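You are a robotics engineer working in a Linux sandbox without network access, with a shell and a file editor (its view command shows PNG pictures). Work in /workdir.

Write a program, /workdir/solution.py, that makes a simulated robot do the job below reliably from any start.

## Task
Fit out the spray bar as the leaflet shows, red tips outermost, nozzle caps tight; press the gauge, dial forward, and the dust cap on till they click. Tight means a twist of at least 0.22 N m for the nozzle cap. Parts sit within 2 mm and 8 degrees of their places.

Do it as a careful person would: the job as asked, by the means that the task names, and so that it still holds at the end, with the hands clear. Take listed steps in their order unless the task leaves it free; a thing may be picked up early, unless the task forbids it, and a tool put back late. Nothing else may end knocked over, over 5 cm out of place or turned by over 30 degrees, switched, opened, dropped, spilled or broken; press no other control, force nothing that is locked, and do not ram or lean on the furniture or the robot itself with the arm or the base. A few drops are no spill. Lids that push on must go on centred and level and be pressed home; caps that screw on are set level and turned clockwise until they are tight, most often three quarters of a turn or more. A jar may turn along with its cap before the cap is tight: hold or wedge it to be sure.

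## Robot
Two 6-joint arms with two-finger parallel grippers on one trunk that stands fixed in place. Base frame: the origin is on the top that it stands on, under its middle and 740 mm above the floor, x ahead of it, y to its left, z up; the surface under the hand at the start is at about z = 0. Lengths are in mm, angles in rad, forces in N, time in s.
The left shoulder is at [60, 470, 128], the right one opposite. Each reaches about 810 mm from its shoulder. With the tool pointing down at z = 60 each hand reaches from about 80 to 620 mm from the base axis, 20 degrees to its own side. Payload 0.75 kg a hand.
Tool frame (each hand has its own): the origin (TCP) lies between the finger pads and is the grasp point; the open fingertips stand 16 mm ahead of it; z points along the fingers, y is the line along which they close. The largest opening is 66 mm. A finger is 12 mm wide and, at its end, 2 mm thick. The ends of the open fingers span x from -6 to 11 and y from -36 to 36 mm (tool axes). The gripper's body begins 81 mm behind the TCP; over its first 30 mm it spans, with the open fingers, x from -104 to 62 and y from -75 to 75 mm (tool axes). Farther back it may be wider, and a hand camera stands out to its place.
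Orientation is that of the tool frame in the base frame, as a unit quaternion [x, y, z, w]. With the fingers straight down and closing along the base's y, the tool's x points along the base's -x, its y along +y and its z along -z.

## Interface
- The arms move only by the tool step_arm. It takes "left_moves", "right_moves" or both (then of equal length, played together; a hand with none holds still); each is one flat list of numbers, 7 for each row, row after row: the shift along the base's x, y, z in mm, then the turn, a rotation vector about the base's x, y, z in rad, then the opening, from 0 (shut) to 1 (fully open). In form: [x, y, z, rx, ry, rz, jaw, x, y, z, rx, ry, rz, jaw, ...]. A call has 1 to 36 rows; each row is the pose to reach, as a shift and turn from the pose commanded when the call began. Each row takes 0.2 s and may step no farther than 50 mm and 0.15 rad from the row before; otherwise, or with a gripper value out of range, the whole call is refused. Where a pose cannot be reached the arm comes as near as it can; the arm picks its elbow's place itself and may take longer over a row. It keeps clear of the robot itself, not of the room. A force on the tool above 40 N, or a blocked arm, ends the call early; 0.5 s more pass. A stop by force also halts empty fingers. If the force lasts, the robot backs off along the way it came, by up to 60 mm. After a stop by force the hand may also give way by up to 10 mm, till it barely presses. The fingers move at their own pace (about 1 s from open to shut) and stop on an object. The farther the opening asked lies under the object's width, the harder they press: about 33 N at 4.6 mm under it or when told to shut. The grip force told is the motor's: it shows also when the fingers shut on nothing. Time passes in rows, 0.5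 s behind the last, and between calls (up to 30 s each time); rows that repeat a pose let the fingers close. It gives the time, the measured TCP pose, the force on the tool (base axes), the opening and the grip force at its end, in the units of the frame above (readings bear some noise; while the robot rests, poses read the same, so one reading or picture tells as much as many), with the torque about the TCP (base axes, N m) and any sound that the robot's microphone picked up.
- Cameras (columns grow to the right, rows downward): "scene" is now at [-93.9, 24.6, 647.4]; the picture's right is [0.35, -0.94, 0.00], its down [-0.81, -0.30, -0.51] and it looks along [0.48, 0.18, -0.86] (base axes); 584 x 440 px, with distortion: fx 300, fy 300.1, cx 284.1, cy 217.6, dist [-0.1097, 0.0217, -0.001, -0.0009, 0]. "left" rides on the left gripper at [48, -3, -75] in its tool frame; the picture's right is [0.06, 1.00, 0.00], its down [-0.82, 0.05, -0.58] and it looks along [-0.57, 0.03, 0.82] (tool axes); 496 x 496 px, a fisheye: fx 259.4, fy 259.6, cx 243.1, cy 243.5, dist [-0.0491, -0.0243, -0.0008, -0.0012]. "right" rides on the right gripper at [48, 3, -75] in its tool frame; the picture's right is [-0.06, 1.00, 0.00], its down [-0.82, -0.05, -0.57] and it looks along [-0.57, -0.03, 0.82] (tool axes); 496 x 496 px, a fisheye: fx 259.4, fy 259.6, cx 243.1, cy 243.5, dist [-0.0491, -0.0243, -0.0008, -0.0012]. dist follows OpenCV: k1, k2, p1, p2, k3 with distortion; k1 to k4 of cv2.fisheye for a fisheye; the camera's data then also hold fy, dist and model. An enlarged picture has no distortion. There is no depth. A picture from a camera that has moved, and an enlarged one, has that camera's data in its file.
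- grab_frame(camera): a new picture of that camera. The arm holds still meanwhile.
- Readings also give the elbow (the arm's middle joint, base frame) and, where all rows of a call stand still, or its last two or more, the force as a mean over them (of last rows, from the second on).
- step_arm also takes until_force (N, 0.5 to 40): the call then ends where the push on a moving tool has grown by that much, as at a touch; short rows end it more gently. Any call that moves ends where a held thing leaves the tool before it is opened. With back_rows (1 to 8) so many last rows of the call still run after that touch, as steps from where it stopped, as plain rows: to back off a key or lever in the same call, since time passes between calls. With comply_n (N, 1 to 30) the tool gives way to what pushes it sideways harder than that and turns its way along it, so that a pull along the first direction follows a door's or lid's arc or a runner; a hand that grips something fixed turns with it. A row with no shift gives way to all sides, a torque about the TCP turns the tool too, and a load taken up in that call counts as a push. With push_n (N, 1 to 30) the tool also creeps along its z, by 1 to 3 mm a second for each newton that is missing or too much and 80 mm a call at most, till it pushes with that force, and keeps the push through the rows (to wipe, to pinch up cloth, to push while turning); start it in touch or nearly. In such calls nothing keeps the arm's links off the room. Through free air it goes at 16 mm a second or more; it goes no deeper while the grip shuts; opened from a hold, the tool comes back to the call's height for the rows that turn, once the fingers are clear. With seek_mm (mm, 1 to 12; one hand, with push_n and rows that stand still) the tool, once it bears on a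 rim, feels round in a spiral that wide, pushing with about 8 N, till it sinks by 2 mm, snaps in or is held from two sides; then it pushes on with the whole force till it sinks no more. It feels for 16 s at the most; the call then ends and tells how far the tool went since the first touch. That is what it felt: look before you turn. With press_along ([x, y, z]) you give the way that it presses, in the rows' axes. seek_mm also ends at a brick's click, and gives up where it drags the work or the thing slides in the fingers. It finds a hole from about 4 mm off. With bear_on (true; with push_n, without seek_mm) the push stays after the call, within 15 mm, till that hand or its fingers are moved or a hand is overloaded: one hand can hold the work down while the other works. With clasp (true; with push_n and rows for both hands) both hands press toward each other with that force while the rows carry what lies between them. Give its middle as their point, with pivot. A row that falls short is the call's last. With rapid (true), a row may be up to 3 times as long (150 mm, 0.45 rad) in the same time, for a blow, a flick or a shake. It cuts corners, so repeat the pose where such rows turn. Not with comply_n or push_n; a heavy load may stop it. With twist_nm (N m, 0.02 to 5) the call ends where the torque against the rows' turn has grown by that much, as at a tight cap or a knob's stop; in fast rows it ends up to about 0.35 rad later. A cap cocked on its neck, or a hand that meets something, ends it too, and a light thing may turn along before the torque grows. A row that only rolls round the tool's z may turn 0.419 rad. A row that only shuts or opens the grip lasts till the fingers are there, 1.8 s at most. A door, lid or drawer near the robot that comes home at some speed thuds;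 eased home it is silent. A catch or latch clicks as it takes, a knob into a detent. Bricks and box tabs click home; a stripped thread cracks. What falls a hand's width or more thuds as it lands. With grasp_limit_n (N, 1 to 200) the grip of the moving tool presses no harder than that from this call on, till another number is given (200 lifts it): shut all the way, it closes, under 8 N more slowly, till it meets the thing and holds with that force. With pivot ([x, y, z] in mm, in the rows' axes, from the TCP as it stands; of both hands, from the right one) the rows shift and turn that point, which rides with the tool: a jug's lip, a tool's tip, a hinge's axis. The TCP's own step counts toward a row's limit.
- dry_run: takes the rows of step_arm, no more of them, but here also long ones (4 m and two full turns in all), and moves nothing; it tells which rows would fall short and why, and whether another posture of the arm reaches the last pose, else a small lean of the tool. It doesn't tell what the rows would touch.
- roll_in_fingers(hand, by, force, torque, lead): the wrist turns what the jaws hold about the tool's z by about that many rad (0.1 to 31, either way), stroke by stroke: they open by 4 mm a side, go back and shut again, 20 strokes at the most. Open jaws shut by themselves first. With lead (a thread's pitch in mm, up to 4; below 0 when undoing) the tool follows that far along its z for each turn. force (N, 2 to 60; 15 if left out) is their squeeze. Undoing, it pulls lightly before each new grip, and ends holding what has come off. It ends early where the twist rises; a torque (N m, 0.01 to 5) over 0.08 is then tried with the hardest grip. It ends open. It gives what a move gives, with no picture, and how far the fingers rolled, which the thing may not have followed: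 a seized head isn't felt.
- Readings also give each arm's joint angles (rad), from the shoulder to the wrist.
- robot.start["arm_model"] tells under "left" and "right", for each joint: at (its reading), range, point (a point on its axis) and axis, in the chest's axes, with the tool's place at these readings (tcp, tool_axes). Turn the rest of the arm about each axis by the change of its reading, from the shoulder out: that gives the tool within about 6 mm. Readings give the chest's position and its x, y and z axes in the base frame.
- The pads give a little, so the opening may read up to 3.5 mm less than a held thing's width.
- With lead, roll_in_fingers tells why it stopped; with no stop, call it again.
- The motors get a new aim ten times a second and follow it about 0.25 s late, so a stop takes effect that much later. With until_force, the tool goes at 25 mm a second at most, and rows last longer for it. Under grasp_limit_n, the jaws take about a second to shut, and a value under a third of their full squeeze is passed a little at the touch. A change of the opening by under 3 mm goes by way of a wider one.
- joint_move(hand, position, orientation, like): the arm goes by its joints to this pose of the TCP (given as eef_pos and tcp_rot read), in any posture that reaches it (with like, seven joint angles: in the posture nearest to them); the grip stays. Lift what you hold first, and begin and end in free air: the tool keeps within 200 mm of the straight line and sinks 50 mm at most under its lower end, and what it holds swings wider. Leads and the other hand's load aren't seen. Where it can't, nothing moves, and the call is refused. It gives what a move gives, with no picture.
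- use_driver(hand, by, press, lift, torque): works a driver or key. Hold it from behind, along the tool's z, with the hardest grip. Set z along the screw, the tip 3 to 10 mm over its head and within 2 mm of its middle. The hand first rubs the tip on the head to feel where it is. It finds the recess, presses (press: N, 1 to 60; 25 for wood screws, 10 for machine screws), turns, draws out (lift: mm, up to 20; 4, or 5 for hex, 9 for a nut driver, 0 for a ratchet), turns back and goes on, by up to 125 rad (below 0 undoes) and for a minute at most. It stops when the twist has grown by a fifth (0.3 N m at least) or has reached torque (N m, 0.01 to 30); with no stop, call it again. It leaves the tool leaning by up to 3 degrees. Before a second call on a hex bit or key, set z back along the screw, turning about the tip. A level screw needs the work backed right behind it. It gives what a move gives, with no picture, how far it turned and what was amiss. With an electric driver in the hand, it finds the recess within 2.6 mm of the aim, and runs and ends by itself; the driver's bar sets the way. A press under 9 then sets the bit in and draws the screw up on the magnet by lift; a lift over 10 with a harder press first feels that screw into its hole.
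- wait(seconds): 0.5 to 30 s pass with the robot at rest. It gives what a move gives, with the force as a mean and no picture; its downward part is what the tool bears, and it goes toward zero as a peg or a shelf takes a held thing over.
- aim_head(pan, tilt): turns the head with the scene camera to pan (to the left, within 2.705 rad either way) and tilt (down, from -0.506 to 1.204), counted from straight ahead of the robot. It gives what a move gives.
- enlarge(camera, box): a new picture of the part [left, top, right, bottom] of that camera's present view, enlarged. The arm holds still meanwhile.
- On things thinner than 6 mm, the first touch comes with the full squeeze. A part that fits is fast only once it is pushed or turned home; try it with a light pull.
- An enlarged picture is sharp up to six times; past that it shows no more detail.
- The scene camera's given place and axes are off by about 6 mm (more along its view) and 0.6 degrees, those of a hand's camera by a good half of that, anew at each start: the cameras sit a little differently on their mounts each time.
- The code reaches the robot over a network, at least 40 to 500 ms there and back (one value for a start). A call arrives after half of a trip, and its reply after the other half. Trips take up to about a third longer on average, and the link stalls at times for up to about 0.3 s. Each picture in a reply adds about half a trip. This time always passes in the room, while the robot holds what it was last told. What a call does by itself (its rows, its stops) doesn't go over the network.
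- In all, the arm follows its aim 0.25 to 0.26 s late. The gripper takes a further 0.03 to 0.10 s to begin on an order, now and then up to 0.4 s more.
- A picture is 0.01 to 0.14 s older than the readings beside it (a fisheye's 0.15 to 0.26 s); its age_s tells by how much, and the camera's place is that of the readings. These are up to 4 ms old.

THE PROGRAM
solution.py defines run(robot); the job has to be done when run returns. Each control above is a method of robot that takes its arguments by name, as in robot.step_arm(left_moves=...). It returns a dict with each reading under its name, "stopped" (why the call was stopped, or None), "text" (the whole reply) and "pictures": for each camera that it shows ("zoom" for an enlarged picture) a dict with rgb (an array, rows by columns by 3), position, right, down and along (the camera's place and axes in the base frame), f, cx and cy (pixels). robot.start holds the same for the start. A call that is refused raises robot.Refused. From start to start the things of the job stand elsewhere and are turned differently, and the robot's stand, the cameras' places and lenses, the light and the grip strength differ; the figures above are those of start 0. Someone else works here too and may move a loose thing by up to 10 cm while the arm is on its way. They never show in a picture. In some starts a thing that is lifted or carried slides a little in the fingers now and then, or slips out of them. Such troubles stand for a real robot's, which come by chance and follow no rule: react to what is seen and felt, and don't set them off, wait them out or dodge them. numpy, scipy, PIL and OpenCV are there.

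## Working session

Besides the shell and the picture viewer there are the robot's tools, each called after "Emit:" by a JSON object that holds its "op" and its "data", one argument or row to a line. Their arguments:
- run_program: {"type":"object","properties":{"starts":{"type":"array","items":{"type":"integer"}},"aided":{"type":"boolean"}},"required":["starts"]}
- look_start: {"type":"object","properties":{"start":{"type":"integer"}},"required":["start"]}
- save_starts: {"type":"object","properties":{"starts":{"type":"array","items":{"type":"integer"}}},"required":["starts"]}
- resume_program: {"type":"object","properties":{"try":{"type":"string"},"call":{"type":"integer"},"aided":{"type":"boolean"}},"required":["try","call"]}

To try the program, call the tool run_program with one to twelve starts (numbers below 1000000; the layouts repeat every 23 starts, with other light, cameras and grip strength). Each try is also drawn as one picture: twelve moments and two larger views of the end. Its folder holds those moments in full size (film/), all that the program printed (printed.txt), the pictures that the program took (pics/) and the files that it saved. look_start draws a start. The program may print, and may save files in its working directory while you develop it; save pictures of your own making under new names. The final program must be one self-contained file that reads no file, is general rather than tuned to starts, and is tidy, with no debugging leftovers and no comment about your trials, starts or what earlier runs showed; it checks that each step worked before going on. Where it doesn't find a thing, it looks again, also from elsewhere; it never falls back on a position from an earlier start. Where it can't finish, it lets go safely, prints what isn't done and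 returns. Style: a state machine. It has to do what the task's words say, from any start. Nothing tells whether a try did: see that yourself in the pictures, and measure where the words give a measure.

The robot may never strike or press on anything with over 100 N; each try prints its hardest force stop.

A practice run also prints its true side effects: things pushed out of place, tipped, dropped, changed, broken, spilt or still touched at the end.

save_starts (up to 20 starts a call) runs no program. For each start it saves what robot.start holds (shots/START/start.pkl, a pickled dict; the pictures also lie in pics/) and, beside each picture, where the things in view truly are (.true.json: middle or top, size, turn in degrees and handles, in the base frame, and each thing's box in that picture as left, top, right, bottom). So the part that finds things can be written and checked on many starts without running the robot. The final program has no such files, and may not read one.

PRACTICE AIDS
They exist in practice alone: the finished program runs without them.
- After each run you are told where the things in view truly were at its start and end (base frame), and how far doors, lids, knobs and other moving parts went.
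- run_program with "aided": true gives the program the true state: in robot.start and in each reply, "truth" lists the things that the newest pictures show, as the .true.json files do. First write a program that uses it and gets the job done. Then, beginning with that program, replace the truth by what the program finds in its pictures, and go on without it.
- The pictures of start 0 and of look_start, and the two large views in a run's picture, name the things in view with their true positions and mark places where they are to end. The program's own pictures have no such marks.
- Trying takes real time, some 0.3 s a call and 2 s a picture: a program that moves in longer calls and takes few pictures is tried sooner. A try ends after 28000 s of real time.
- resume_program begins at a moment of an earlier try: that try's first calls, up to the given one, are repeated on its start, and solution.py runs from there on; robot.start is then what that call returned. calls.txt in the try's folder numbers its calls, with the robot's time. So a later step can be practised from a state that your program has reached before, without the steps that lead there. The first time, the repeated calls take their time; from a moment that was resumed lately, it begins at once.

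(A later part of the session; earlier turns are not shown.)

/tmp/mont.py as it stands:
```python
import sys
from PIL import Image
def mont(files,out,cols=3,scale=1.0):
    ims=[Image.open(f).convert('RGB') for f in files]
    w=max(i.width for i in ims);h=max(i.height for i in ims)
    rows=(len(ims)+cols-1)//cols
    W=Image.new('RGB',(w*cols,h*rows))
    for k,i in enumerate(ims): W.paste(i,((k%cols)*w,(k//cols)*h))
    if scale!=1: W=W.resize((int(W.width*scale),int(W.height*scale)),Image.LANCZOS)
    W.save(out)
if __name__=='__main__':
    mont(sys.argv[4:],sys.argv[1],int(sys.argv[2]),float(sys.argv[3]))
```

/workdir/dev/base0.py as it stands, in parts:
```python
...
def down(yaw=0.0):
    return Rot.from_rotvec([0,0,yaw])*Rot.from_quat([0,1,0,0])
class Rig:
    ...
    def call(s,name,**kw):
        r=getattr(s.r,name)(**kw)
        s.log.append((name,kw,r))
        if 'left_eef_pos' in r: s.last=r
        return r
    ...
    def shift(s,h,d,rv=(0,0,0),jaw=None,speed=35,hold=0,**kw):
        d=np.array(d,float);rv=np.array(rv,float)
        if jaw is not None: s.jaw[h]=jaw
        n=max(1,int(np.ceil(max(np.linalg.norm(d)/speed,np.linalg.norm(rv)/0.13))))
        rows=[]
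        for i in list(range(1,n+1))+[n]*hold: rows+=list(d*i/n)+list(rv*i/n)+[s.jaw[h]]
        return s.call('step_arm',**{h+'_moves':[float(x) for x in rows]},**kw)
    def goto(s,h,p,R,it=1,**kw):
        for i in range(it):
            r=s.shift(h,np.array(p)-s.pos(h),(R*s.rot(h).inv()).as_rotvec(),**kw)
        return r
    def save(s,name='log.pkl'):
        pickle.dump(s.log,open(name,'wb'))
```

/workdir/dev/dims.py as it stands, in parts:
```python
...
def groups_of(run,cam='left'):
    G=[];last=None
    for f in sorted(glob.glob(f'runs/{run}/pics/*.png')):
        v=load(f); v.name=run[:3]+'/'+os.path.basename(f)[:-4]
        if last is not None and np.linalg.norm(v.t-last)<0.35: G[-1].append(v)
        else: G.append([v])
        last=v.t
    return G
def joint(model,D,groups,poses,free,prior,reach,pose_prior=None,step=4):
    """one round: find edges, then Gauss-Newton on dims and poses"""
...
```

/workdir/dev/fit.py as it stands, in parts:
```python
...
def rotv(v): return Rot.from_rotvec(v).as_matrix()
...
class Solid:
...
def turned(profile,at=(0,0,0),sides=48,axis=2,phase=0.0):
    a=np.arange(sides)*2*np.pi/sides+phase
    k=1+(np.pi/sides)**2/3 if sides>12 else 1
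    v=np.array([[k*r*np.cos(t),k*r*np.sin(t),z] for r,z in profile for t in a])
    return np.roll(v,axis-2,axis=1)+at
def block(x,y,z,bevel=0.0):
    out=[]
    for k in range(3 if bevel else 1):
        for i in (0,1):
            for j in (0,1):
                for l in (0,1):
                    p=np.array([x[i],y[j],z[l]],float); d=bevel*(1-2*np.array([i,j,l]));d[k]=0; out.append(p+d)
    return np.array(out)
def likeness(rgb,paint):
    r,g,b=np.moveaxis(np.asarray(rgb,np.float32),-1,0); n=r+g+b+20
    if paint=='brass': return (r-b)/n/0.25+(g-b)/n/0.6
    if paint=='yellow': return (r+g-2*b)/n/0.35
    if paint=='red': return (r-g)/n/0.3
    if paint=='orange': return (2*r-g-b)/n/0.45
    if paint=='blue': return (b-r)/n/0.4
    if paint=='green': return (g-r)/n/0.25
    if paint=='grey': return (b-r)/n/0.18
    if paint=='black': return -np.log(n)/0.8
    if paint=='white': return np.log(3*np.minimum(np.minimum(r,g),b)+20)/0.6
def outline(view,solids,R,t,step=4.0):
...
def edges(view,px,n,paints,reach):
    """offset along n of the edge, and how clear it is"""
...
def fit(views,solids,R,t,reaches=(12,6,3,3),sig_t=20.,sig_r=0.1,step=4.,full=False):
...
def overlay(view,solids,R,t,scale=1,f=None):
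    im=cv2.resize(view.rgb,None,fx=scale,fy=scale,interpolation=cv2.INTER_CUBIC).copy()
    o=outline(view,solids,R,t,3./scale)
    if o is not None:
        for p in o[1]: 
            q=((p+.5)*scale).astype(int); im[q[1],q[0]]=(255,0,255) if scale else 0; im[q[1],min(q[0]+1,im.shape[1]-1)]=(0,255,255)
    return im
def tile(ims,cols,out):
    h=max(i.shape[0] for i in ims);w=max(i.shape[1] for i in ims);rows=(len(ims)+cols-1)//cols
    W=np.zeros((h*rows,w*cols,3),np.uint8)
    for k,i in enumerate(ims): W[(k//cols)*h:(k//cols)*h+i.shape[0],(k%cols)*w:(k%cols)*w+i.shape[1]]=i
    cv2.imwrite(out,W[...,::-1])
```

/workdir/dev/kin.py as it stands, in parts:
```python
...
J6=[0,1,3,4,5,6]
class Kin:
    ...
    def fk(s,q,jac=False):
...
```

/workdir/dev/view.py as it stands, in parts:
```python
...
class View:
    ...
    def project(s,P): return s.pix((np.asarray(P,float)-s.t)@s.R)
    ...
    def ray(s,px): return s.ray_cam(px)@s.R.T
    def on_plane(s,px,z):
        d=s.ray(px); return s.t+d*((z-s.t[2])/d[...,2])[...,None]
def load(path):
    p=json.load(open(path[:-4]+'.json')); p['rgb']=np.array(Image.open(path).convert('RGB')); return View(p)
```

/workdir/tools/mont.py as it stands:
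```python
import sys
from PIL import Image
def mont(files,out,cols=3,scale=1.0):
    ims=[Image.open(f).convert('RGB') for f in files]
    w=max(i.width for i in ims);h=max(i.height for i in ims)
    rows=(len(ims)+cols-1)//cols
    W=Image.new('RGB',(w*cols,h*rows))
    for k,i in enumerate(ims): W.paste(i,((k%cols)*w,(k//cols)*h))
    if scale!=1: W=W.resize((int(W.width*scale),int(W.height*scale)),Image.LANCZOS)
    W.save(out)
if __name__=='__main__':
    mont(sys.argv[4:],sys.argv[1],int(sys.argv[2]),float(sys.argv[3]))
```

View /tmp/m.png

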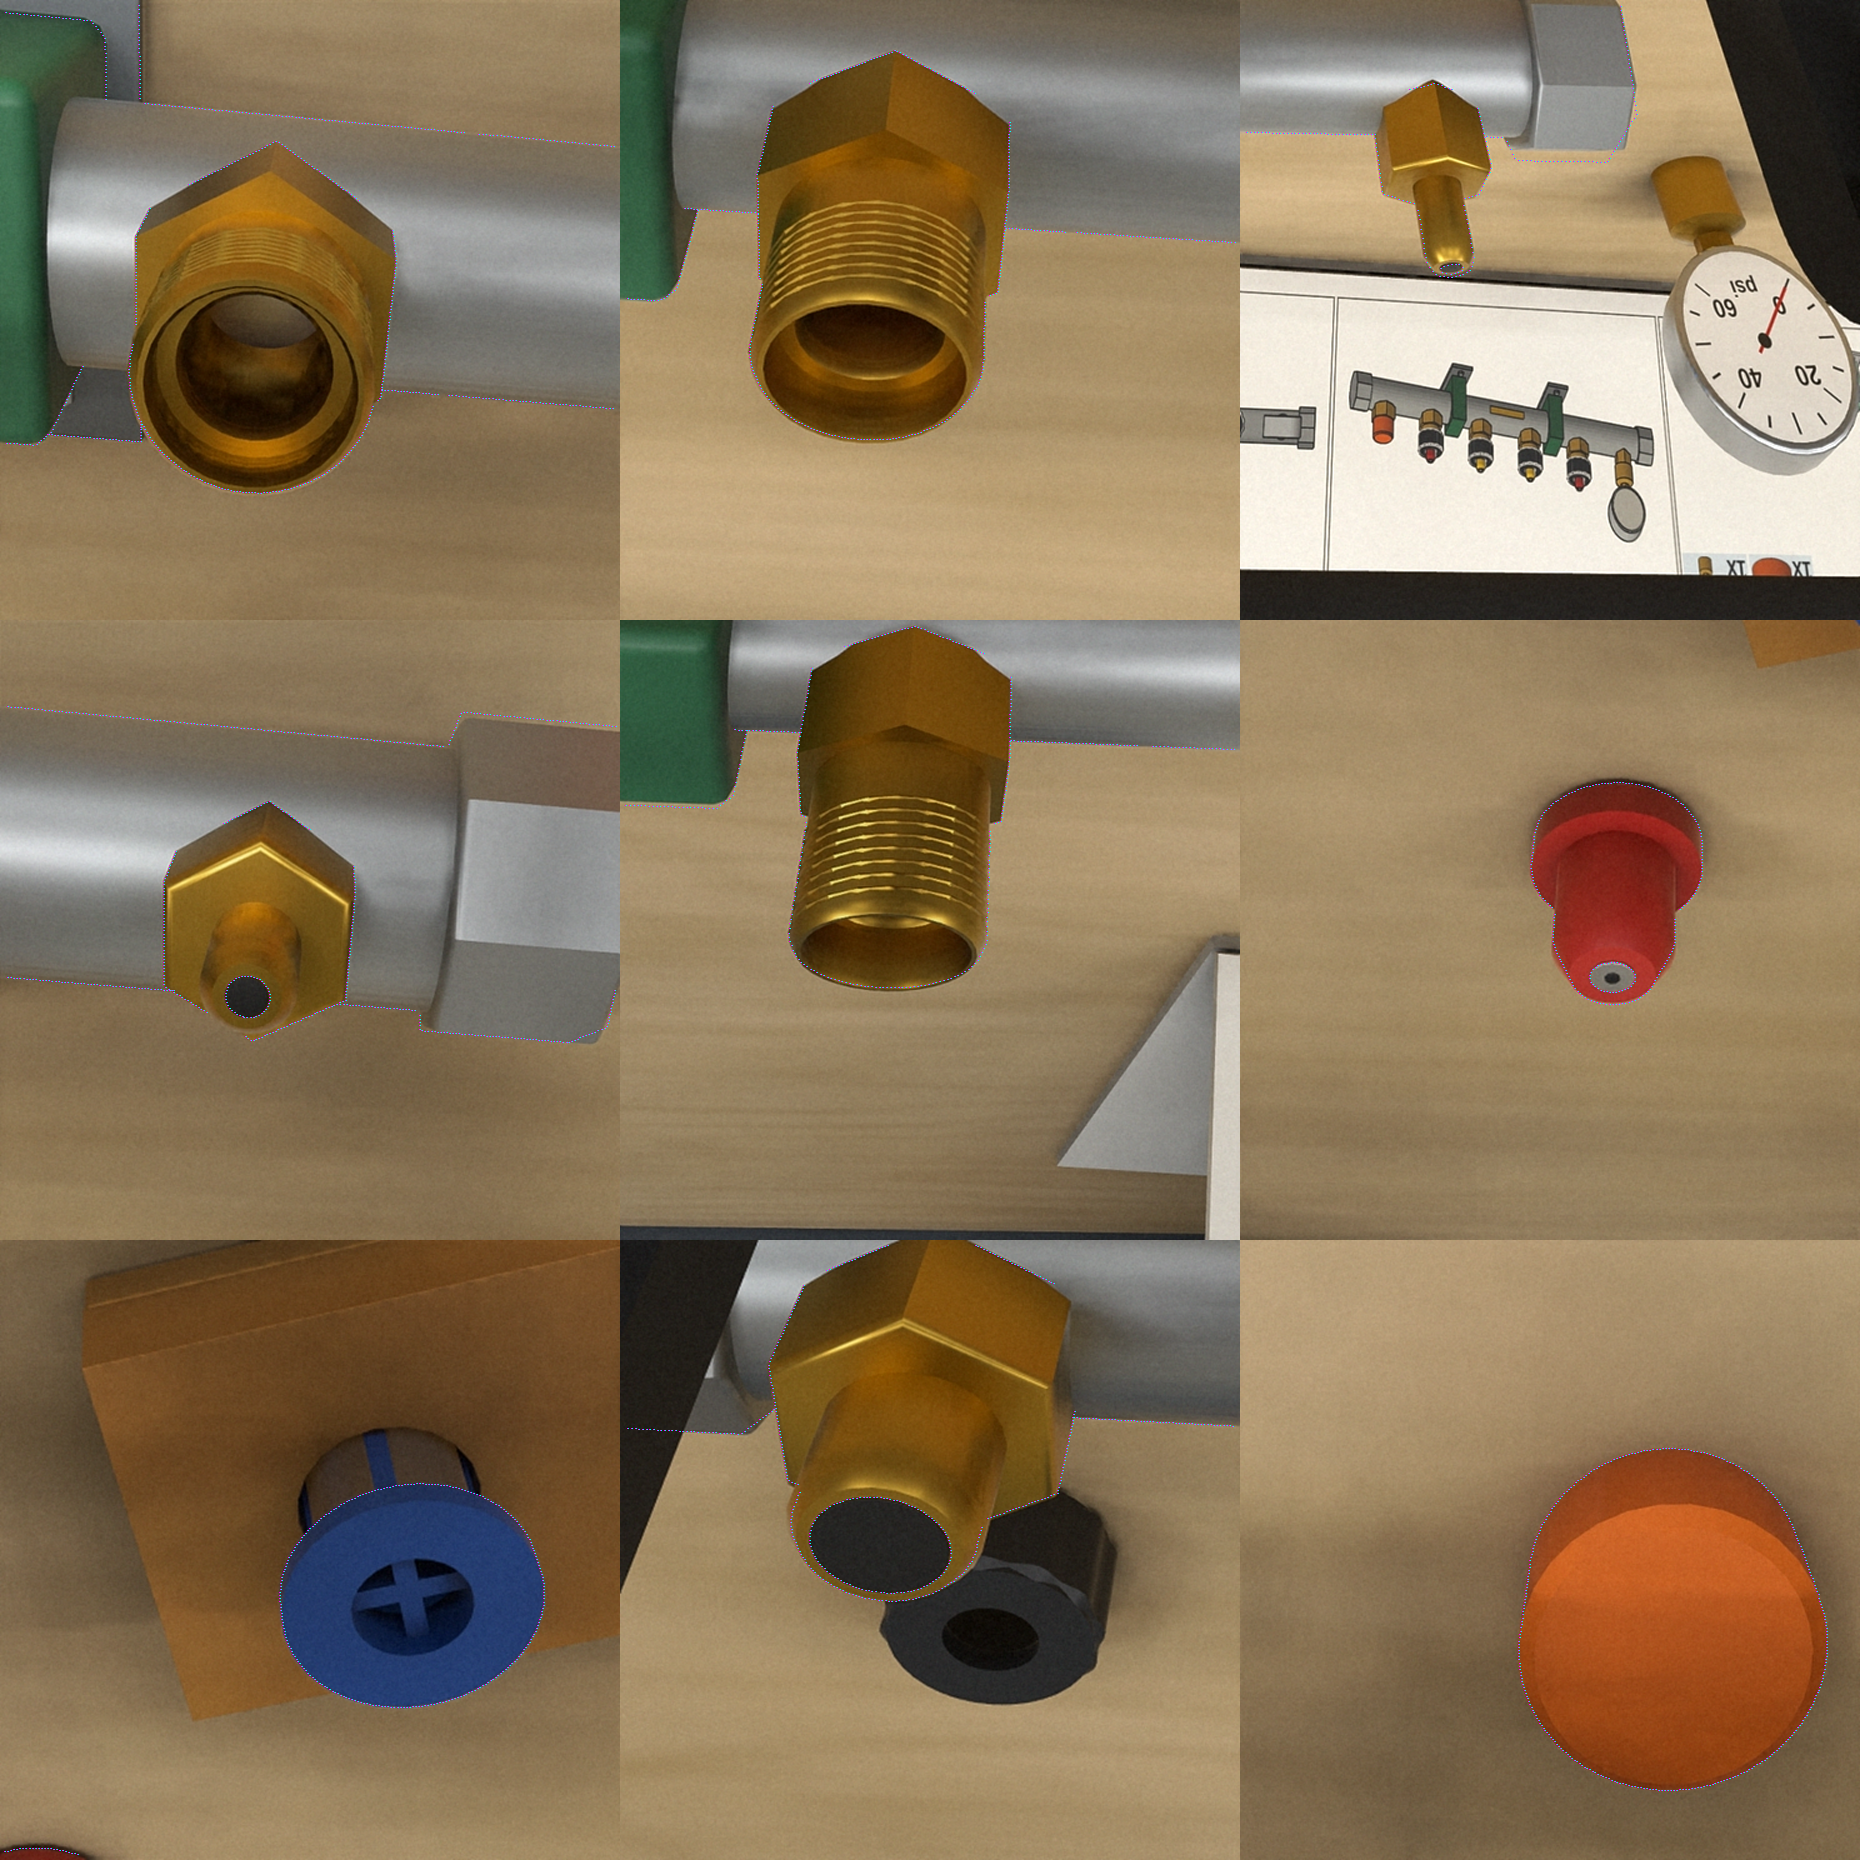

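```bash
cd /workdir; cat > dev/an6.py <<'EOF'
import sys; sys.path.insert(0,'dev')
from dims import *
from kin import *
import pickle
from scipy.optimize import least_squares
np.set_printoptions(precision=2,suppress=True,linewidth=200)
D,names,poses=pickle.load(open('dev/bar1.pkl','rb'))
data=[]
for run in ('004','005'):
    L=pickle.load(open(f'runs/{run}_start0/log.pkl','rb'));K=Kin(L[0][2],'left')
    for g,(R,t) in zip(names,poses):
        if g[0][:3]!=run: continue
        v=load(f'runs/{run}_start0/pics/{g[0][4:]}.png')
        for k,(n,kw,r) in enumerate(L):
            if n=='grab_frame' and 'left' in r['pictures'] and np.linalg.norm(r['pictures']['left']['position']-v.t)<.01:
                rr=L[k-1][2];q=np.array(rr['left_joint angles'])[J6]
                data.append((g[0],q,v.t,v.R,R.T@(v.t-t),R.T@v.R,rr))
print(L[-1][2].keys())
def err(x,d,mode):
    name,q,tc,Rc,tt,Rt,rr=d;p,R,J=K.fk(q,True)
    dq=x[:6].copy()
    if mode>=1:
        A=J[3:].T;P=[];
        g=J[2]/400; dq=dq+x[12:18]*g
    if mode>=2: dq=dq+x[18:24]*(q-[.5,.2,1.4,0,1.5,.5])
    e=J@dq; dp=e[:3]+np.cross(e[3:],tc-p)+R@x[6:9]; dr=e[3:]+R@x[9:12]
    a=tt-tc-dp;b=Rot.from_matrix(Rt@Rc.T).as_rotvec()-dr
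    return np.r_[a+np.cross(b,p-tc),np.degrees(b)*3]
for mode in (0,1,2):
    r=least_squares(lambda x:np.r_[np.concatenate([err(x,d,mode) for d in data]),x[:6]/.1,x[6:9]/5,x[9:12]/.01,x[12:]/.1],np.zeros(24))
    E=np.array([err(r.x,d,mode) for d in data])/[1,1,1,3,3,3]
    print(mode,np.degrees(r.x[:6]),r.x[6:9],np.degrees(r.x[9:12]),np.degrees(r.x[12:18]),r.x[18:],'rms',E.std(0))
    if mode==1:
        for d,e in zip(data,E):print(d[0],e)
EOF
python3 dev/an6.py
cat > dev/exp3.py <<'EOF'
def run(robot):
    g=Rig(robot)
    g.goto('left',[230,330,100],down(0));g.goto('left',[160,330,100],down(-0.0))
    g.goto('right',[300,-330,150],down(0))
    for h in ('left','right'):
        for w in (66,40,20,8,0):
            g.shift(h,[0,0,0],jaw=w/66,hold=3); print(h,w,g.last[h+'_opening'],g.last[h+'_grip_force'],g.last['clock'])
            g.call('grab_frame',camera=h)
            if h=='right' and w in(40,8): continue
            for sgn in ((-1,1) if w>20 else (0,)):
                u=243+sgn*w*1.3
                g.call('enlarge',camera=h,box=[int(u-60),160,int(u+60),280])
    # side views of the left fingers from the scene camera
    g.goto('left',[170,200,150],down(0),it=2,jaw=.3)
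    for yaw in (0,-1.57,-3.0):
        g.goto('left',[170,200,150],down(yaw),it=2)
        v=View(robot.start['pictures']['scene']);u=v.project([170,200,180])
        g.call('enlarge',camera='scene',box=[int(u[0]-60),int(u[1]-45),int(u[0]+60),int(u[1]+45)])
    g.save()
EOF
cat dev/base0.py dev/view.py dev/exp3.py > solution.py
```

```text
dict_keys(['stopped', 'text', '3.52 times; it has an f, cx and cy of its own', 'pictures'])
0 [-1.08 -0.03 -0.15  1.55  1.16 -0.09] [-0.4  -0.31 -1.54] [-0.12  0.45 -0.03] [0. 0. 0. 0. 0. 0.] [0. 0. 0. 0. 0. 0.] rms [0.73 1.03 0.98 0.16 0.28 0.11]
1 [-1.11  0.57 -0.74  1.59  0.93 -0.13] [-0.09 -0.15 -3.08] [-0.11  0.36 -0.03] [-0.    0.45 -1.   -0.34 -0.09 -0.  ] [0. 0. 0. 0. 0. 0.] rms [0.7  1.01 0.9  0.16 0.28 0.11]
004/004_left [ 1.   -0.26 -0.09  0.04 -0.1   0.09]
004/010_left [ 0.37 -0.1   0.04  0.06 -0.06  0.03]
004/016_left [-0.53 -0.91 -0.01  0.27 -0.01  0.05]
004/022_left [ 0.96  1.35  0.1  -0.12  0.5   0.08]
004/028_left [1.1  0.68 0.82 0.02 0.05 0.1 ]
004/034_left [-0.23  1.65  1.21 -0.23  0.4   0.05]
004/040_left [-0.06 -1.19 -0.19  0.27 -0.4   0.26]
005/006_left [ 0.25 -0.79 -0.67  0.1  -0.09 -0.09]
005/015_left [ 0.48  0.32 -0.3  -0.13  0.22 -0.15]
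005/024_left [ 1.2   1.07  1.35 -0.08  0.59  0.  ]
005/035_left [ 0.7  -1.23 -1.16  0.22 -0.14  0.04]
005/041_left [ 0.99  1.76 -1.15 -0.18  0.47 -0.01]
005/050_left [-0.41  0.55  0.64  0.03  0.28 -0.18]
005/061_left [ 0.47  1.31  1.63 -0.03  0.18 -0.04]
005/071_left [-0.95 -0.39  0.51  0.19  0.1  -0.01]
005/081_left [-1.04 -1.09 -0.44  0.11 -0.02 -0.06]
005/103_left [ 0.02 -1.1  -0.28  0.36 -0.34 -0.23]
005/110_left [ 1.17 -0.47 -1.9  -0.04 -0.23  0.08]
2 [-1.09 -0.01 -0.2   1.57  0.95 -0.11] [-0.03 -0.19 -2.58] [-0.11  0.38 -0.03] [-0.   -0.07 -0.27 -0.34 -0.4  -0.  ] [-0.   -0.01 -0.   -0.01 -0.   -0.  ] rms [0.68 1.   0.9  0.17 0.28 0.11]
```

Emit:
{"op": "run_program", "data": {
  "starts": [0],
  "aided": true
}}

```text
start 0: the program ran to its end; ended at 47 s after 45 calls; force stops 0; side effects: none; picture: runs/006_start0/film.png
truly, at the start (base frame, mm): blue strainer middle [95.0, 313.0, 16.0], turned -71.0 degrees; blue strainer middle [112.0, 266.0, 16.0], turned -71.0 degrees; blue strainer middle [128.0, 219.0, 16.0], turned -71.0 degrees; blue strainer middle [145.0, 171.0, 16.0], turned -71.0 degrees; red cone tip middle [207.0, 147.0, 10.0], turned -57.0 degrees; yellow cone tip middle [71.0, 85.0, 10.0], turned -64.0 degrees; yellow cone tip middle [244.0, -155.0, 10.0], turned -68.0 degrees; red cone tip middle [227.0, 48.0, 10.0], turned -79.0 degrees; nozzle cap middle [136.0, -132.0, 9.0], turned -85.0 degrees; nozzle cap middle [250.0, -83.0, 9.0], turned -102.0 degrees; nozzle cap middle [386.0, -30.0, 9.0], turned -71.0 degrees; nozzle cap middle [314.0, -151.0, 9.0], turned -117.0 degrees; pressure gauge middle [435.0, 455.0, 38.0], turned -81.0 degrees; orange dust cap middle [211.0, 378.0, 9.0], turned -79.0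 degrees; strainer rack middle [120.0, 242.0, 7.0], turned -71.0 degrees; leaflet middle [614.0, 394.0, 133.0], turned -98.0 degrees
truly, at the end (base frame, mm): blue strainer middle [95.0, 313.0, 16.0], turned -71.0 degrees; blue strainer middle [112.0, 266.0, 16.0], turned -71.0 degrees; blue strainer middle [128.0, 219.0, 16.0], turned -71.0 degrees; blue strainer middle [145.0, 171.0, 16.0], turned -71.0 degrees; red cone tip middle [207.0, 147.0, 10.0], turned -57.0 degrees; yellow cone tip middle [71.0, 85.0, 10.0], turned -64.0 degrees; yellow cone tip middle [244.0, -155.0, 10.0], turned -68.0 degrees; red cone tip middle [227.0, 48.0, 10.0], turned -79.0 degrees; nozzle cap middle [136.0, -132.0, 9.0], turned -85.0 degrees; nozzle cap middle [250.0, -83.0, 9.0], turned -102.0 degrees; nozzle cap middle [386.0, -30.0, 9.0], turned -71.0 degrees; nozzle cap middle [314.0, -151.0, 9.0], turned -117.0 degrees; orange dust cap middle [211.0, 378.0, 9.0], turned -79.0 degrees; strainer rack middle [120.0, 242.0, 7.0], turned -71.0 degrees
left 66 66.0 0.0 7.2
left 40 40.0 0.1 10.5
left 20 20.0 0.1 13.5
left 8 8.0 0.1 16.1
left 0 0.0 26.0 18.8
right 66 66.0 0.1 21.3
right 40 40.0 0.1 24.6
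right 20 20.0 0.0 26.9
right 8 8.0 0.0 29.5
right 0 0.0 25.7 31.7
```

```bash
cd /workdir; d=$(ls -d runs/* | tail -1); cat $d/printed.txt; cd $d/pics; ls *zoom.png | tr '\n' ' '; python3 /tmp/mont.py /tmp/m.png 5 0.6 $(ls *zoom.png)
```

```text
left 66 66.0 0.0 7.2
left 40 40.0 0.1 10.5
left 20 20.0 0.1 13.5
left 8 8.0 0.1 16.1
left 0 0.0 26.0 18.8
right 66 66.0 0.1 21.3
right 40 40.0 0.1 24.6
right 20 20.0 0.0 26.9
right 8 8.0 0.0 29.5
right 0 0.0 25.7 31.7
007_zoom.png 008_zoom.png 012_zoom.png 013_zoom.png 016_zoom.png 020_zoom.png 023_zoom.png 027_zoom.png 028_zoom.png 034_zoom.png 040_zoom.png 046_zoom.png 049_zoom.png 053_zoom.png 
```

View /tmp/m.png

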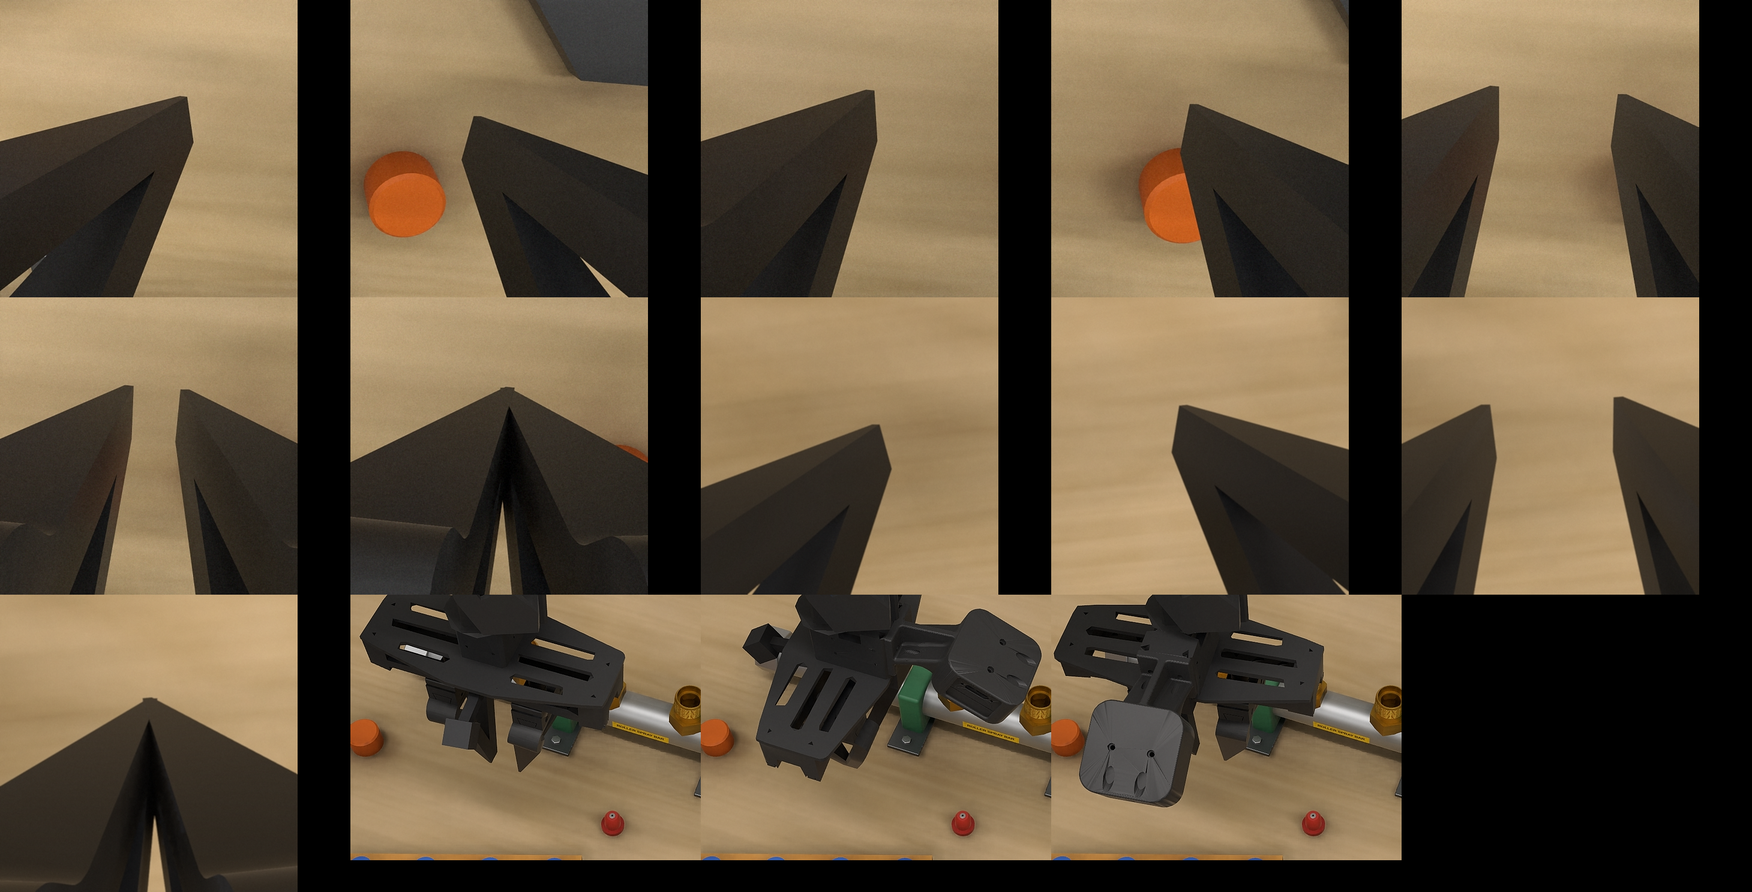

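```bash
cd /workdir; cat > dev/an7.py <<'EOF'
import sys; sys.path.insert(0,'dev')
from dims import *
from view import View
import pickle
np.set_printoptions(precision=2,suppress=True,linewidth=200)
F=dict(x0=-3.,x1=4.,th=1.2,x0b=-9.,x1b=13.,thb=14.,yi=0.,yo=0.,thb0=14.)
def fingers(F,w):
    S=[]
    for s in(1,-1):
        v=[[F['x0'],0,16],[F['x1'],0,16],[F['x0'],F['th'],16],[F['x1'],F['th'],16],[F['x0b'],F['yi'],-14],[F['x1b'],F['yi'],-14],[F['x0b'],F['thb0'],-14],[F['x1b'],F['thb'],-14]]
        v=(np.array(v)+[0,w/2+F['yo'],0])*[1,s,1];S.append(Solid(v,'black'))
        b=np.r_[v[4:]+[0,0,.2],v[4:]+(v[4:]-v[:4])*.8+[0,0,0]];S.append(Solid(b,'black',traced=False))
    return S
L=pickle.load(open('runs/006_start0/log.pkl','rb'))
def toolview(p,r,h):
    v=View(p);R=Rot.from_quat(r[h+'_tcp_rot']).as_matrix();v.t=R.T@(v.t-r[h+'_eef_pos']);v.R=R.T@v.R;return v
data={'left':[],'right':[]}
for n,kw,r in L:
    if n=='step_arm':last=r
    if n=='enlarge' and kw['camera']!='scene':
        h=kw['camera'];data[h].append((toolview(r['pictures']['zoom'],last,h),last[h+'_opening']))
# manual corner triangulation for a first guess
for h,obs in (('left',[(0,(187,97),(193,143)),(1,(474-350.4,116),(462-350.4,160)),(4,(1499-1401.6,87),(1499-1401.6,139)),(4,(1618-1401.6,94),(1611-1401.6,147))]),('right',[(0,(879-700.8,425-297.6),(891-700.8,469-297.6)),(1,(1179-1051.2,405-297.6),(1172-1051.2,452-297.6)),(2,(1490-1401.6,405-297.6),(1497-1401.6,459-297.6)),(2,(1614-1401.6,397-297.6),(1613-1401.6,452-297.6))])):
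    for c in (1,2):
        A=0;b=0
        for k,o in enumerate(obs):
            v,w=data[h][o[0]];d=v.ray(np.array(o[c])/.6);P=np.eye(3)-np.outer(d,d);A=A+P;b=b+P@(v.t-[0,(-1,1)[k%2]*w/2,0])
        print(h,c,np.linalg.solve(A,b),data[h][0][0].t)
EOF
python3 dev/an7.py
```

```text
left 1 [ 5.99  1.98 19.12] [ 47.6   -2.15 -74.42]
left 2 [-4.01  2.01 19.12] [ 47.6   -2.15 -74.42]
right 1 [ 5.71  1.15 12.68] [ 47.68   3.39 -76.27]
right 2 [-4.29  1.1  12.64] [ 47.68   3.39 -76.27]
```

```bash
cd /workdir; python3 - <<'EOF'
s=open('dev/an7.py').read()
s=s[:s.index('# manual corner')]
s=s.replace("x0=-3.,x1=4.,th=1.2,x0b=-9.,x1b=13.,thb=14.","x0=-5.,x1=5.,th=1.4,x0b=-9.,x1b=13.,thb=14.")
s+='''
from scipy.optimize import least_squares
T={'left':np.array([1,2,3.1]),'right':np.array([.7,1.1,-3.3])}
keys=['x1','th','x0b','x1b','thb','yi','yo']
for reach in (60,40,20,10,5,3):
    obs=[]
    for h in data:
        for v,w in data[h]:
            if w<5: continue
            X,px,n,paints,own,src=outline(v,fingers(F,w),np.eye(3),T[h],5);off,c=edges(v,px,n,paints,reach);obs.append((h,v,w,px+off[:,None]*n,n,own,src,c>.4))
    def res(x):
        G=dict(F,**dict(zip(keys,x)));G['x0']=-G['x1'];G['thb0']=G['thb']*.6;out=[]
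        for h,v,w,e,n,own,src,ok in obs:
            V=np.array([s.v for s in fingers(G,w)]);X=V[own,src[:,0].astype(int)]*(1-src[:,2:])+V[own,src[:,1].astype(int)]*src[:,2:]
            out.append(((v.project(X+x[7:].reshape(2,3)[int(h=='right')])-e)*n).sum(1)[ok])
        return np.concatenate(out+[[(x[3]-13)*3]])
    r=least_squares(res,np.r_[[F[k] for k in keys],T['left'],T['right']],loss='cauchy',f_scale=max(.7,reach/4))
    F.update(zip(keys,r.x));F['x0']=-F['x1'];F['thb0']=F['thb']*.6;T={'left':r.x[7:10],'right':r.x[10:]}
    print(reach,r.x,np.median(np.abs(r.fun)))
tile([overlay(v,fingers(F,w),np.eye(3),T[h],1.0) for h,k in (('left',0),('left',4),('right',1)) for v,w in [data[h][k]]],3,'/tmp/m.png')
'''
open('dev/an7.py','w').write(s)
EOF
python3 dev/an7.py
```

```text
60 [  5.04   1.77 -14.34  10.3   17.62   2.37  -0.09   1.03   2.01   3.25   0.72   1.    -3.52] 0.6431588778787738
40 [  5.02   1.72 -15.99  10.28  16.86   3.08  -0.09   1.03   2.01   3.27   0.74   0.99  -3.54] 0.7252814545125643
20 [  5.03   1.68 -15.86  10.23  16.96   3.03  -0.1    1.05   2.03   3.26   0.76   0.99  -3.55] 0.6735572596841487
10 [  5.03   1.64 -15.84  10.22  16.92   3.02  -0.1    1.07   2.03   3.26   0.77   0.99  -3.55] 0.6542384502726148
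5 [  5.01   1.65 -15.69  10.26  16.72   2.98  -0.1    1.1    2.03   3.28   0.75   0.99  -3.49] 0.6197255824669218
3 [  4.96   1.72 -15.43  10.25  16.6    2.9   -0.11   1.16   2.02   3.25   0.73   0.99  -3.34] 0.5516148984678122
```

View /tmp/m.png

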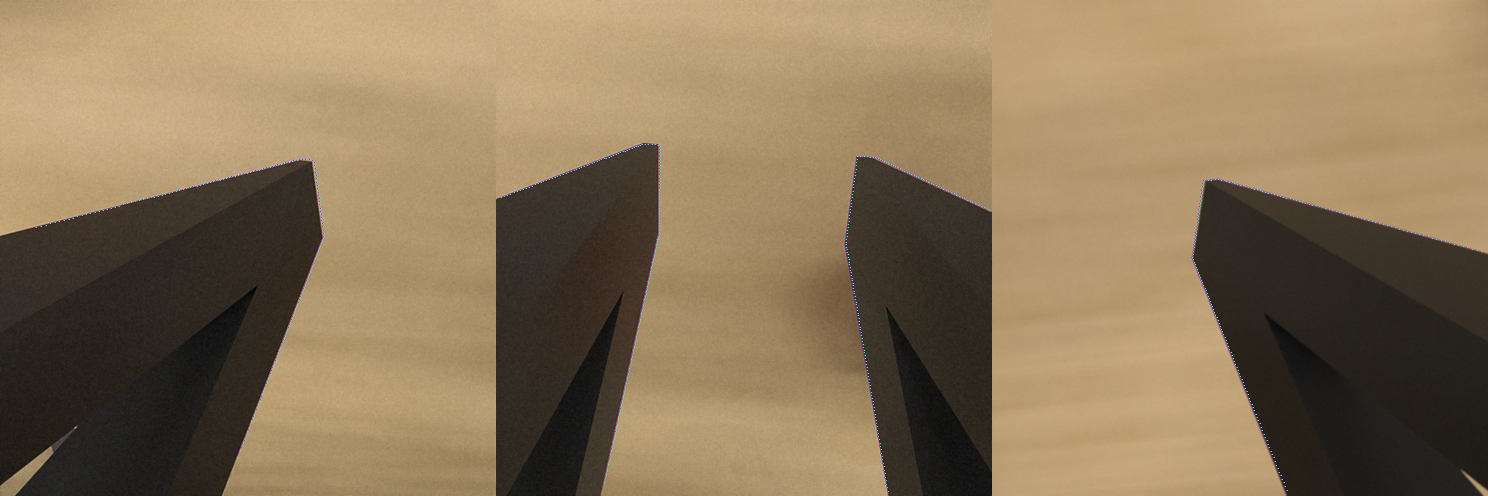

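```bash
cd /workdir
cd runs/005_start0/pics; python3 /tmp/mont.py /tmp/m.png 3 1.2 117_zoom.png 123_zoom.png 130_zoom.png 090_zoom.png 097_zoom.png 104_zoom.png
```

```text
(no output)
```

View /tmp/m.png

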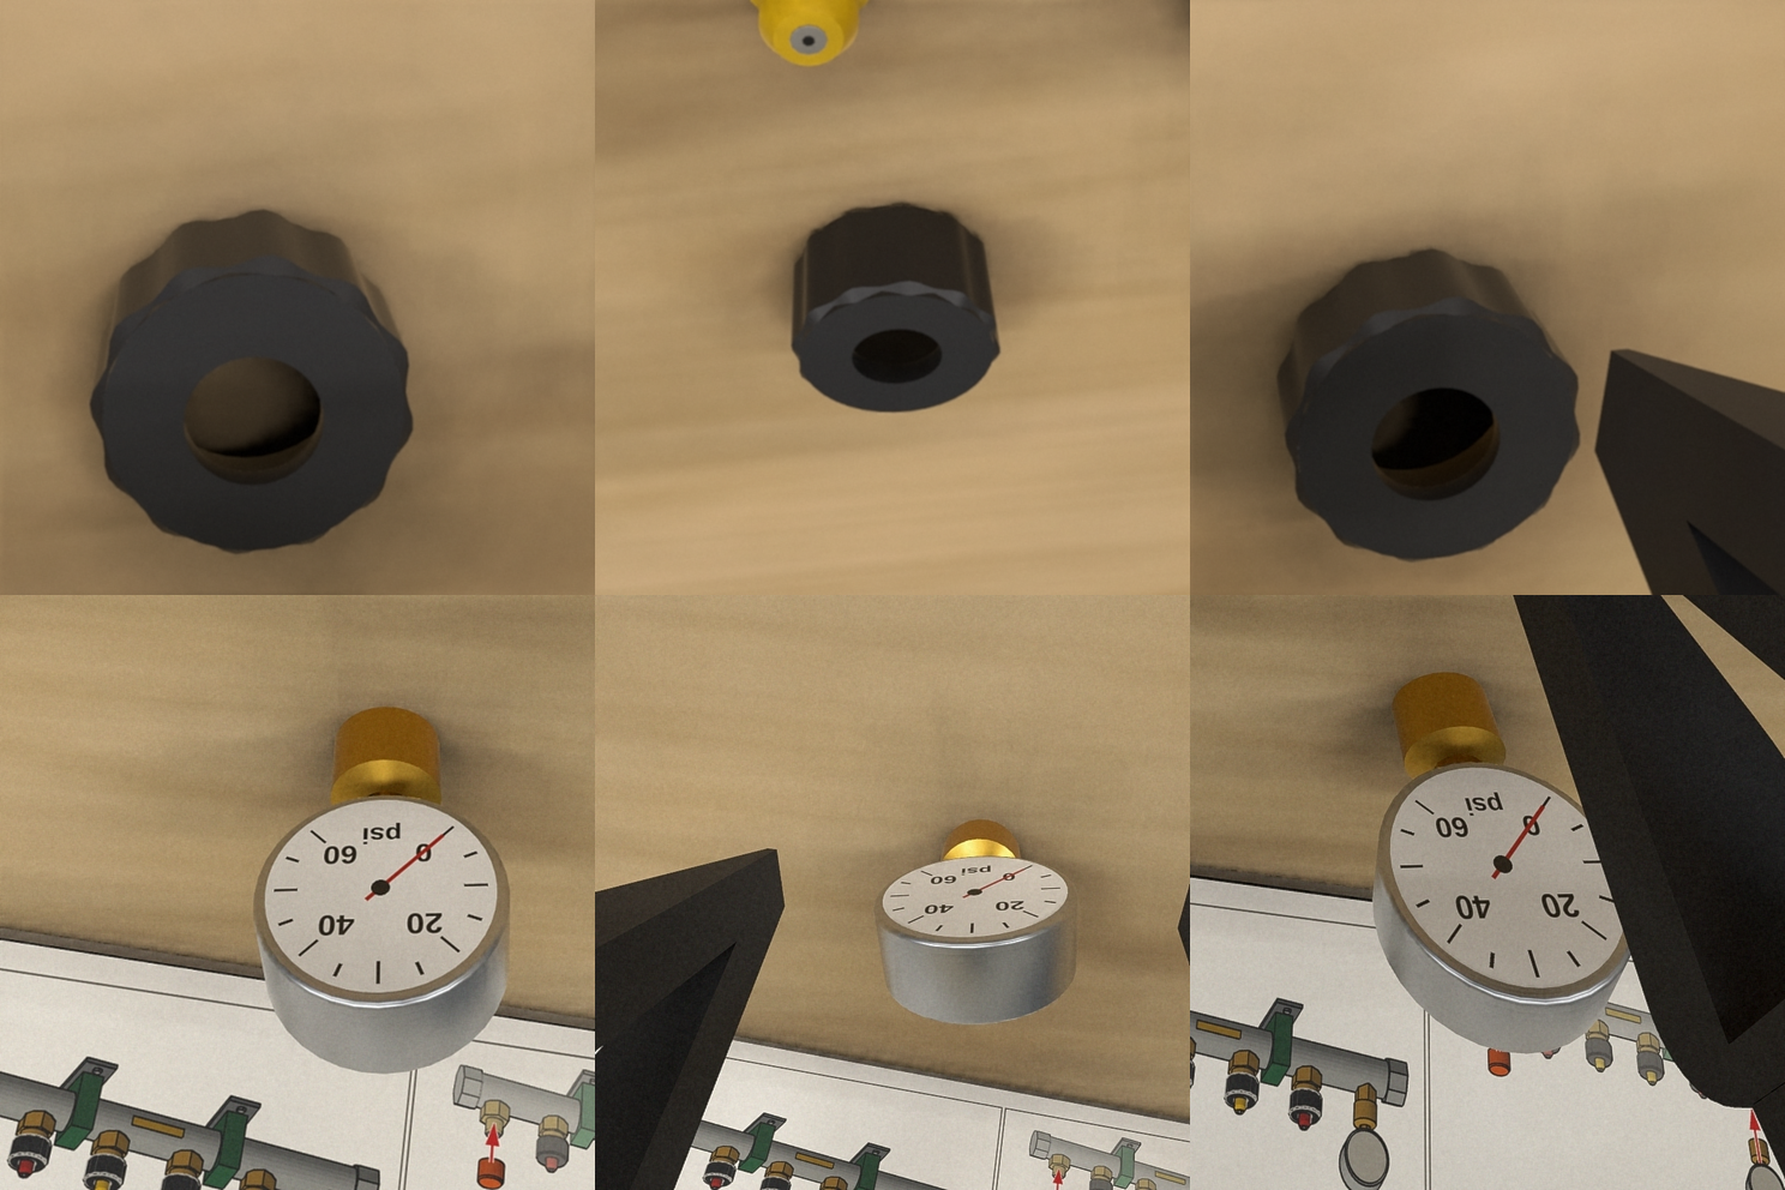

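```bash
cd /workdir; sed -i "s/    if paint=='black'/    if paint=='hole': return (r-b)\/n\/0.12\n    if paint=='black'/" dev/fit.py
cat > dev/an8.py <<'EOF'
import sys; sys.path.insert(0,'dev')
from dims import *
from barm import *
import pickle
np.set_printoptions(precision=1,suppress=True,linewidth=200)
D,names,poses=pickle.load(open('dev/bar1.pkl','rb'))
TH={'r1':(207,147),'r2':(227,48),'y1':(71,85),'y2':(244,-155),'s1':(95,313),'s2':(112,266),'s3':(128,219),'s4':(145,171),'o':(211,378),'c1':(136,-132),'c2':(250,-83),'c3':(386,-30),'c4':(314,-151),'G':(435,455)}
prior={}
for k,p in TH.items():
    D.setdefault(k+'X',float(p[0]));D.setdefault(k+'Y',float(p[1]));prior[k+'X']=(p[0],.3);prior[k+'Y']=(p[1],.3)
prior['sz1']=(27,.3)
D.update(kr=16.9,kz=17.,kt=15.8,kh=18.,ko=7.2,kp=0.,Gr=25.,Gf=-11.,Gb=11.,Gz=50.,Gd=22.5,Gs=9.5,Gsz=17.,Ga=9.,Gdf=-11.,pt=3.,px=42.,py=14.,oc=12.7,oh=18.,tc=15.,th=18.5,gc=3.3,dc=7.5,gz=69.5,dz=69.,rz=73.5)
YAW={'c1':-85,'c2':-102,'c3':-71,'c4':-117}
UP=np.array([0,0,1.])
def bar(D):
    S=[]
    for y in (D['p1'],D['p2'],-D['p2'],-D['p1']):
        S.append(Solid(turned([(D['rt'],D['hz1']),(D['rt'],D['rz']),(D['rc'],D['top'])],(0,y,0)),'brass'))
        S.append(Solid(turned([(D['hx'],D['hz0']),(D['hx'],D['hz1'])],(0,y,0),6),'brass'))
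    for k,y in (('g',D['g']),('d',-D['d'])):
        S.append(Solid(turned([(D[k+'r'],D[k+'z1']),(D[k+'r'],D[k+'z']),(D[k+'c'],D[k+'t'])],(0,y,0)),'brass'))
        S.append(Solid(turned([(D[k+'h'],D[k+'z0']),(D[k+'h'],D[k+'z1'])],(0,y,0),6),'brass'))
        S.append(Solid(turned([(D[k+'d'],D[k+'t'])],(0,y,0)),'grey',decal=UP))
    for y in (D['cy'],-D['cy']):
        S.append(Solid(block((-D['cx'],D['cx']),(y-D['cw'],y+D['cw']),(D['pt']-2,D['cz']),2.0),'green'))
        S.append(Solid(block((-D['px'],D['px']),(y-D['py'],y+D['py']),(D['pt']-.5,D['pt'])),'grey'))
    ys=np.linspace(-D['e0'],D['e0'],7)
    for a,b in zip(ys,ys[1:]): S.append(Solid(turned([(D['pr'],a),(D['pr'],b)],(0,0,D['pz']),axis=1),'grey'))
    for s in (1,-1): S.append(Solid(turned([(D['er'],s*D['e0']),(D['er'],s*D['e1'])],(0,0,D['pz']),6,axis=1,phase=np.pi/2),'grey'))
    return S
def moved(S,R,t): return [Solid(s.v@R.T+t,s.paint,s.traced,None if s.decal is None else R@s.decal) for s in S]
def cap(D,ph): return [Solid(np.r_[turned([(D['kr'],0),(D['kr'],D['kz'])],sides=12,phase=ph),turned([(D['kt'],D['kh'])])],'black'),Solid(turned([(D['ko'],D['kh'])]),'hole',decal=UP)]
def gauge(D): return [Solid(turned([(D['Gr'],D['Gf']),(D['Gr'],D['Gb'])],(0,0,D['Gz']),axis=0),'grey'),Solid(turned([(D['Gd'],D['Gdf'])],(0,0,D['Gz']),axis=0),'white',decal=np.array([-1.,0,0])),Solid(turned([(D['Gs'],0),(D['Gs'],D['Gsz'])]),'brass')]
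def world(D):
    S=moved(bar(D),rotv([0,0,np.radians(D['ba'])]),[D['bx'],D['by'],0])
    for k in TH:
        at=(D[k+'X'],D[k+'Y'],0)
        if k[0] in 'ry':
            p='red' if k[0]=='r' else 'yellow'
            S+=[Solid(turned([(D['tf'],0),(D['tf'],D['tz'])],at),p),Solid(turned([(D['tr'],D['tz']),(D['tr'],D['tc']),(D['tt'],D['th'])],at),p),Solid(turned([(D['ti'],D['th'])],at),'grey',decal=UP)]
        if k[0]=='s': S+=[Solid(turned([(D['sf'],D['sz0']),(D['sf'],D['sz1'])],at),'blue')]
        if k[0]=='o': S+=[Solid(turned([(D['or0'],0),(D['or1'],D['oz']),(D['oc'],D['oh'])],at),'orange')]
        if k[0]=='c': S+=moved(cap(D,np.radians(YAW[k]+D['kp']*5)),np.eye(3),at)
        if k=='G': S+=moved(gauge(D),rotv([0,0,np.radians(D['Ga'])]),at)
    return S
if __name__=='__main__':
    allg=groups_of('004_start0')+groups_of('005_start0');byname={g[0].name:g for g in allg}
    keep=[byname[n[0]] for n in names[:-1]]+[[v for v in groups_of('003_start0')[-1] if v.name in names[-1]]]
    for n in ('005/089_left','005/096_left'):
        g=byname[n];Rc=rotv(np.radians([-.7,1.4,1.6])).T;keep.append(g);poses.append((Rc,g[0].t-Rc@(g[0].t+[-1.5,-1,2.5])))
    S=world(D)
    for n in ('005/116_right','005/122_right','005/127_right'):
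        g=byname[n];best=None
        for k in range(40):
            Rc=rotv(np.random.randn(3)*.03);r=fit(g[:1],S,Rc,g[0].t-Rc@g[0].t,reaches=(20,12,6,3),sig_t=30,sig_r=.03,step=5)
            if best is None or r['n']>best['n']:best=r
        print(n,best['n'],best['share']);keep.append(g);poses.append((best['R'],best['t']))
    free=list(D)
    for reach in (14,12,10,8,6,5,4,3,3):
        st,sd=joint(world,D,keep,poses,free,prior,reach)
    print(st);print(' '.join(f'{k}={D[k]:.2f}({s:.2f})' for k,s in zip(free,sd) if k[-1] not in 'XY'))
    for g,(R,t) in list(zip(keep,poses))[-6:]: print(g[0].name,g[0].t,'dcam',R.T@(g[0].t-t)-g[0].t,np.degrees(Rot.from_matrix(R.T).as_rotvec()))
    pickle.dump((D,[[v.name for v in g] for g in keep],poses),open('dev/bar2.pkl','wb'))
    S=world(D);ims=[]
    for g,(R,t) in zip(keep,poses):
        for v in g:
            if v.name in ['005/'+n+'_zoom' for n in ('117','123','090','097','130','124')]: ims.append(overlay(v,S,R,t,1.1))
    tile(ims,3,'/tmp/m.png')
    # leaflet corners
    R,t=poses[len(names)-1];v=load('runs/003_start0/pics/002_zoom.png');v.R=R.T@v.R;v.t=R.T@(v.t-t)
    a,b=v.on_plane(np.array([[98,317],[414,435.]]),0);print('bottom',a,b,np.linalg.norm(a-b),'back',v.on_plane(np.array([485,332.]),0))
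    c,d=v.on_plane(np.array([[111,8],[497,112.]]),265);print('top',c,d,np.linalg.norm(c-d))
EOF
ls runs/005_start0/pics | grep -E "(left|right).png" | tail -8 | tr '\n' ' '; time python3 dev/an8.py
```

```text
081_left.png 089_left.png 096_left.png 103_left.png 110_left.png 116_right.png 121_right.png 127_right.png 005/116_right 138 0.5348837209302325Traceback (most recent call last):
  File "/workdir/dev/an8.py", line 53, in <module>
    g=byname[n];best=None
      ~~~~~~^^^
KeyError: '005/122_right'

real	0m4.923s
user	0m4.741s
sys	0m0.215s
```

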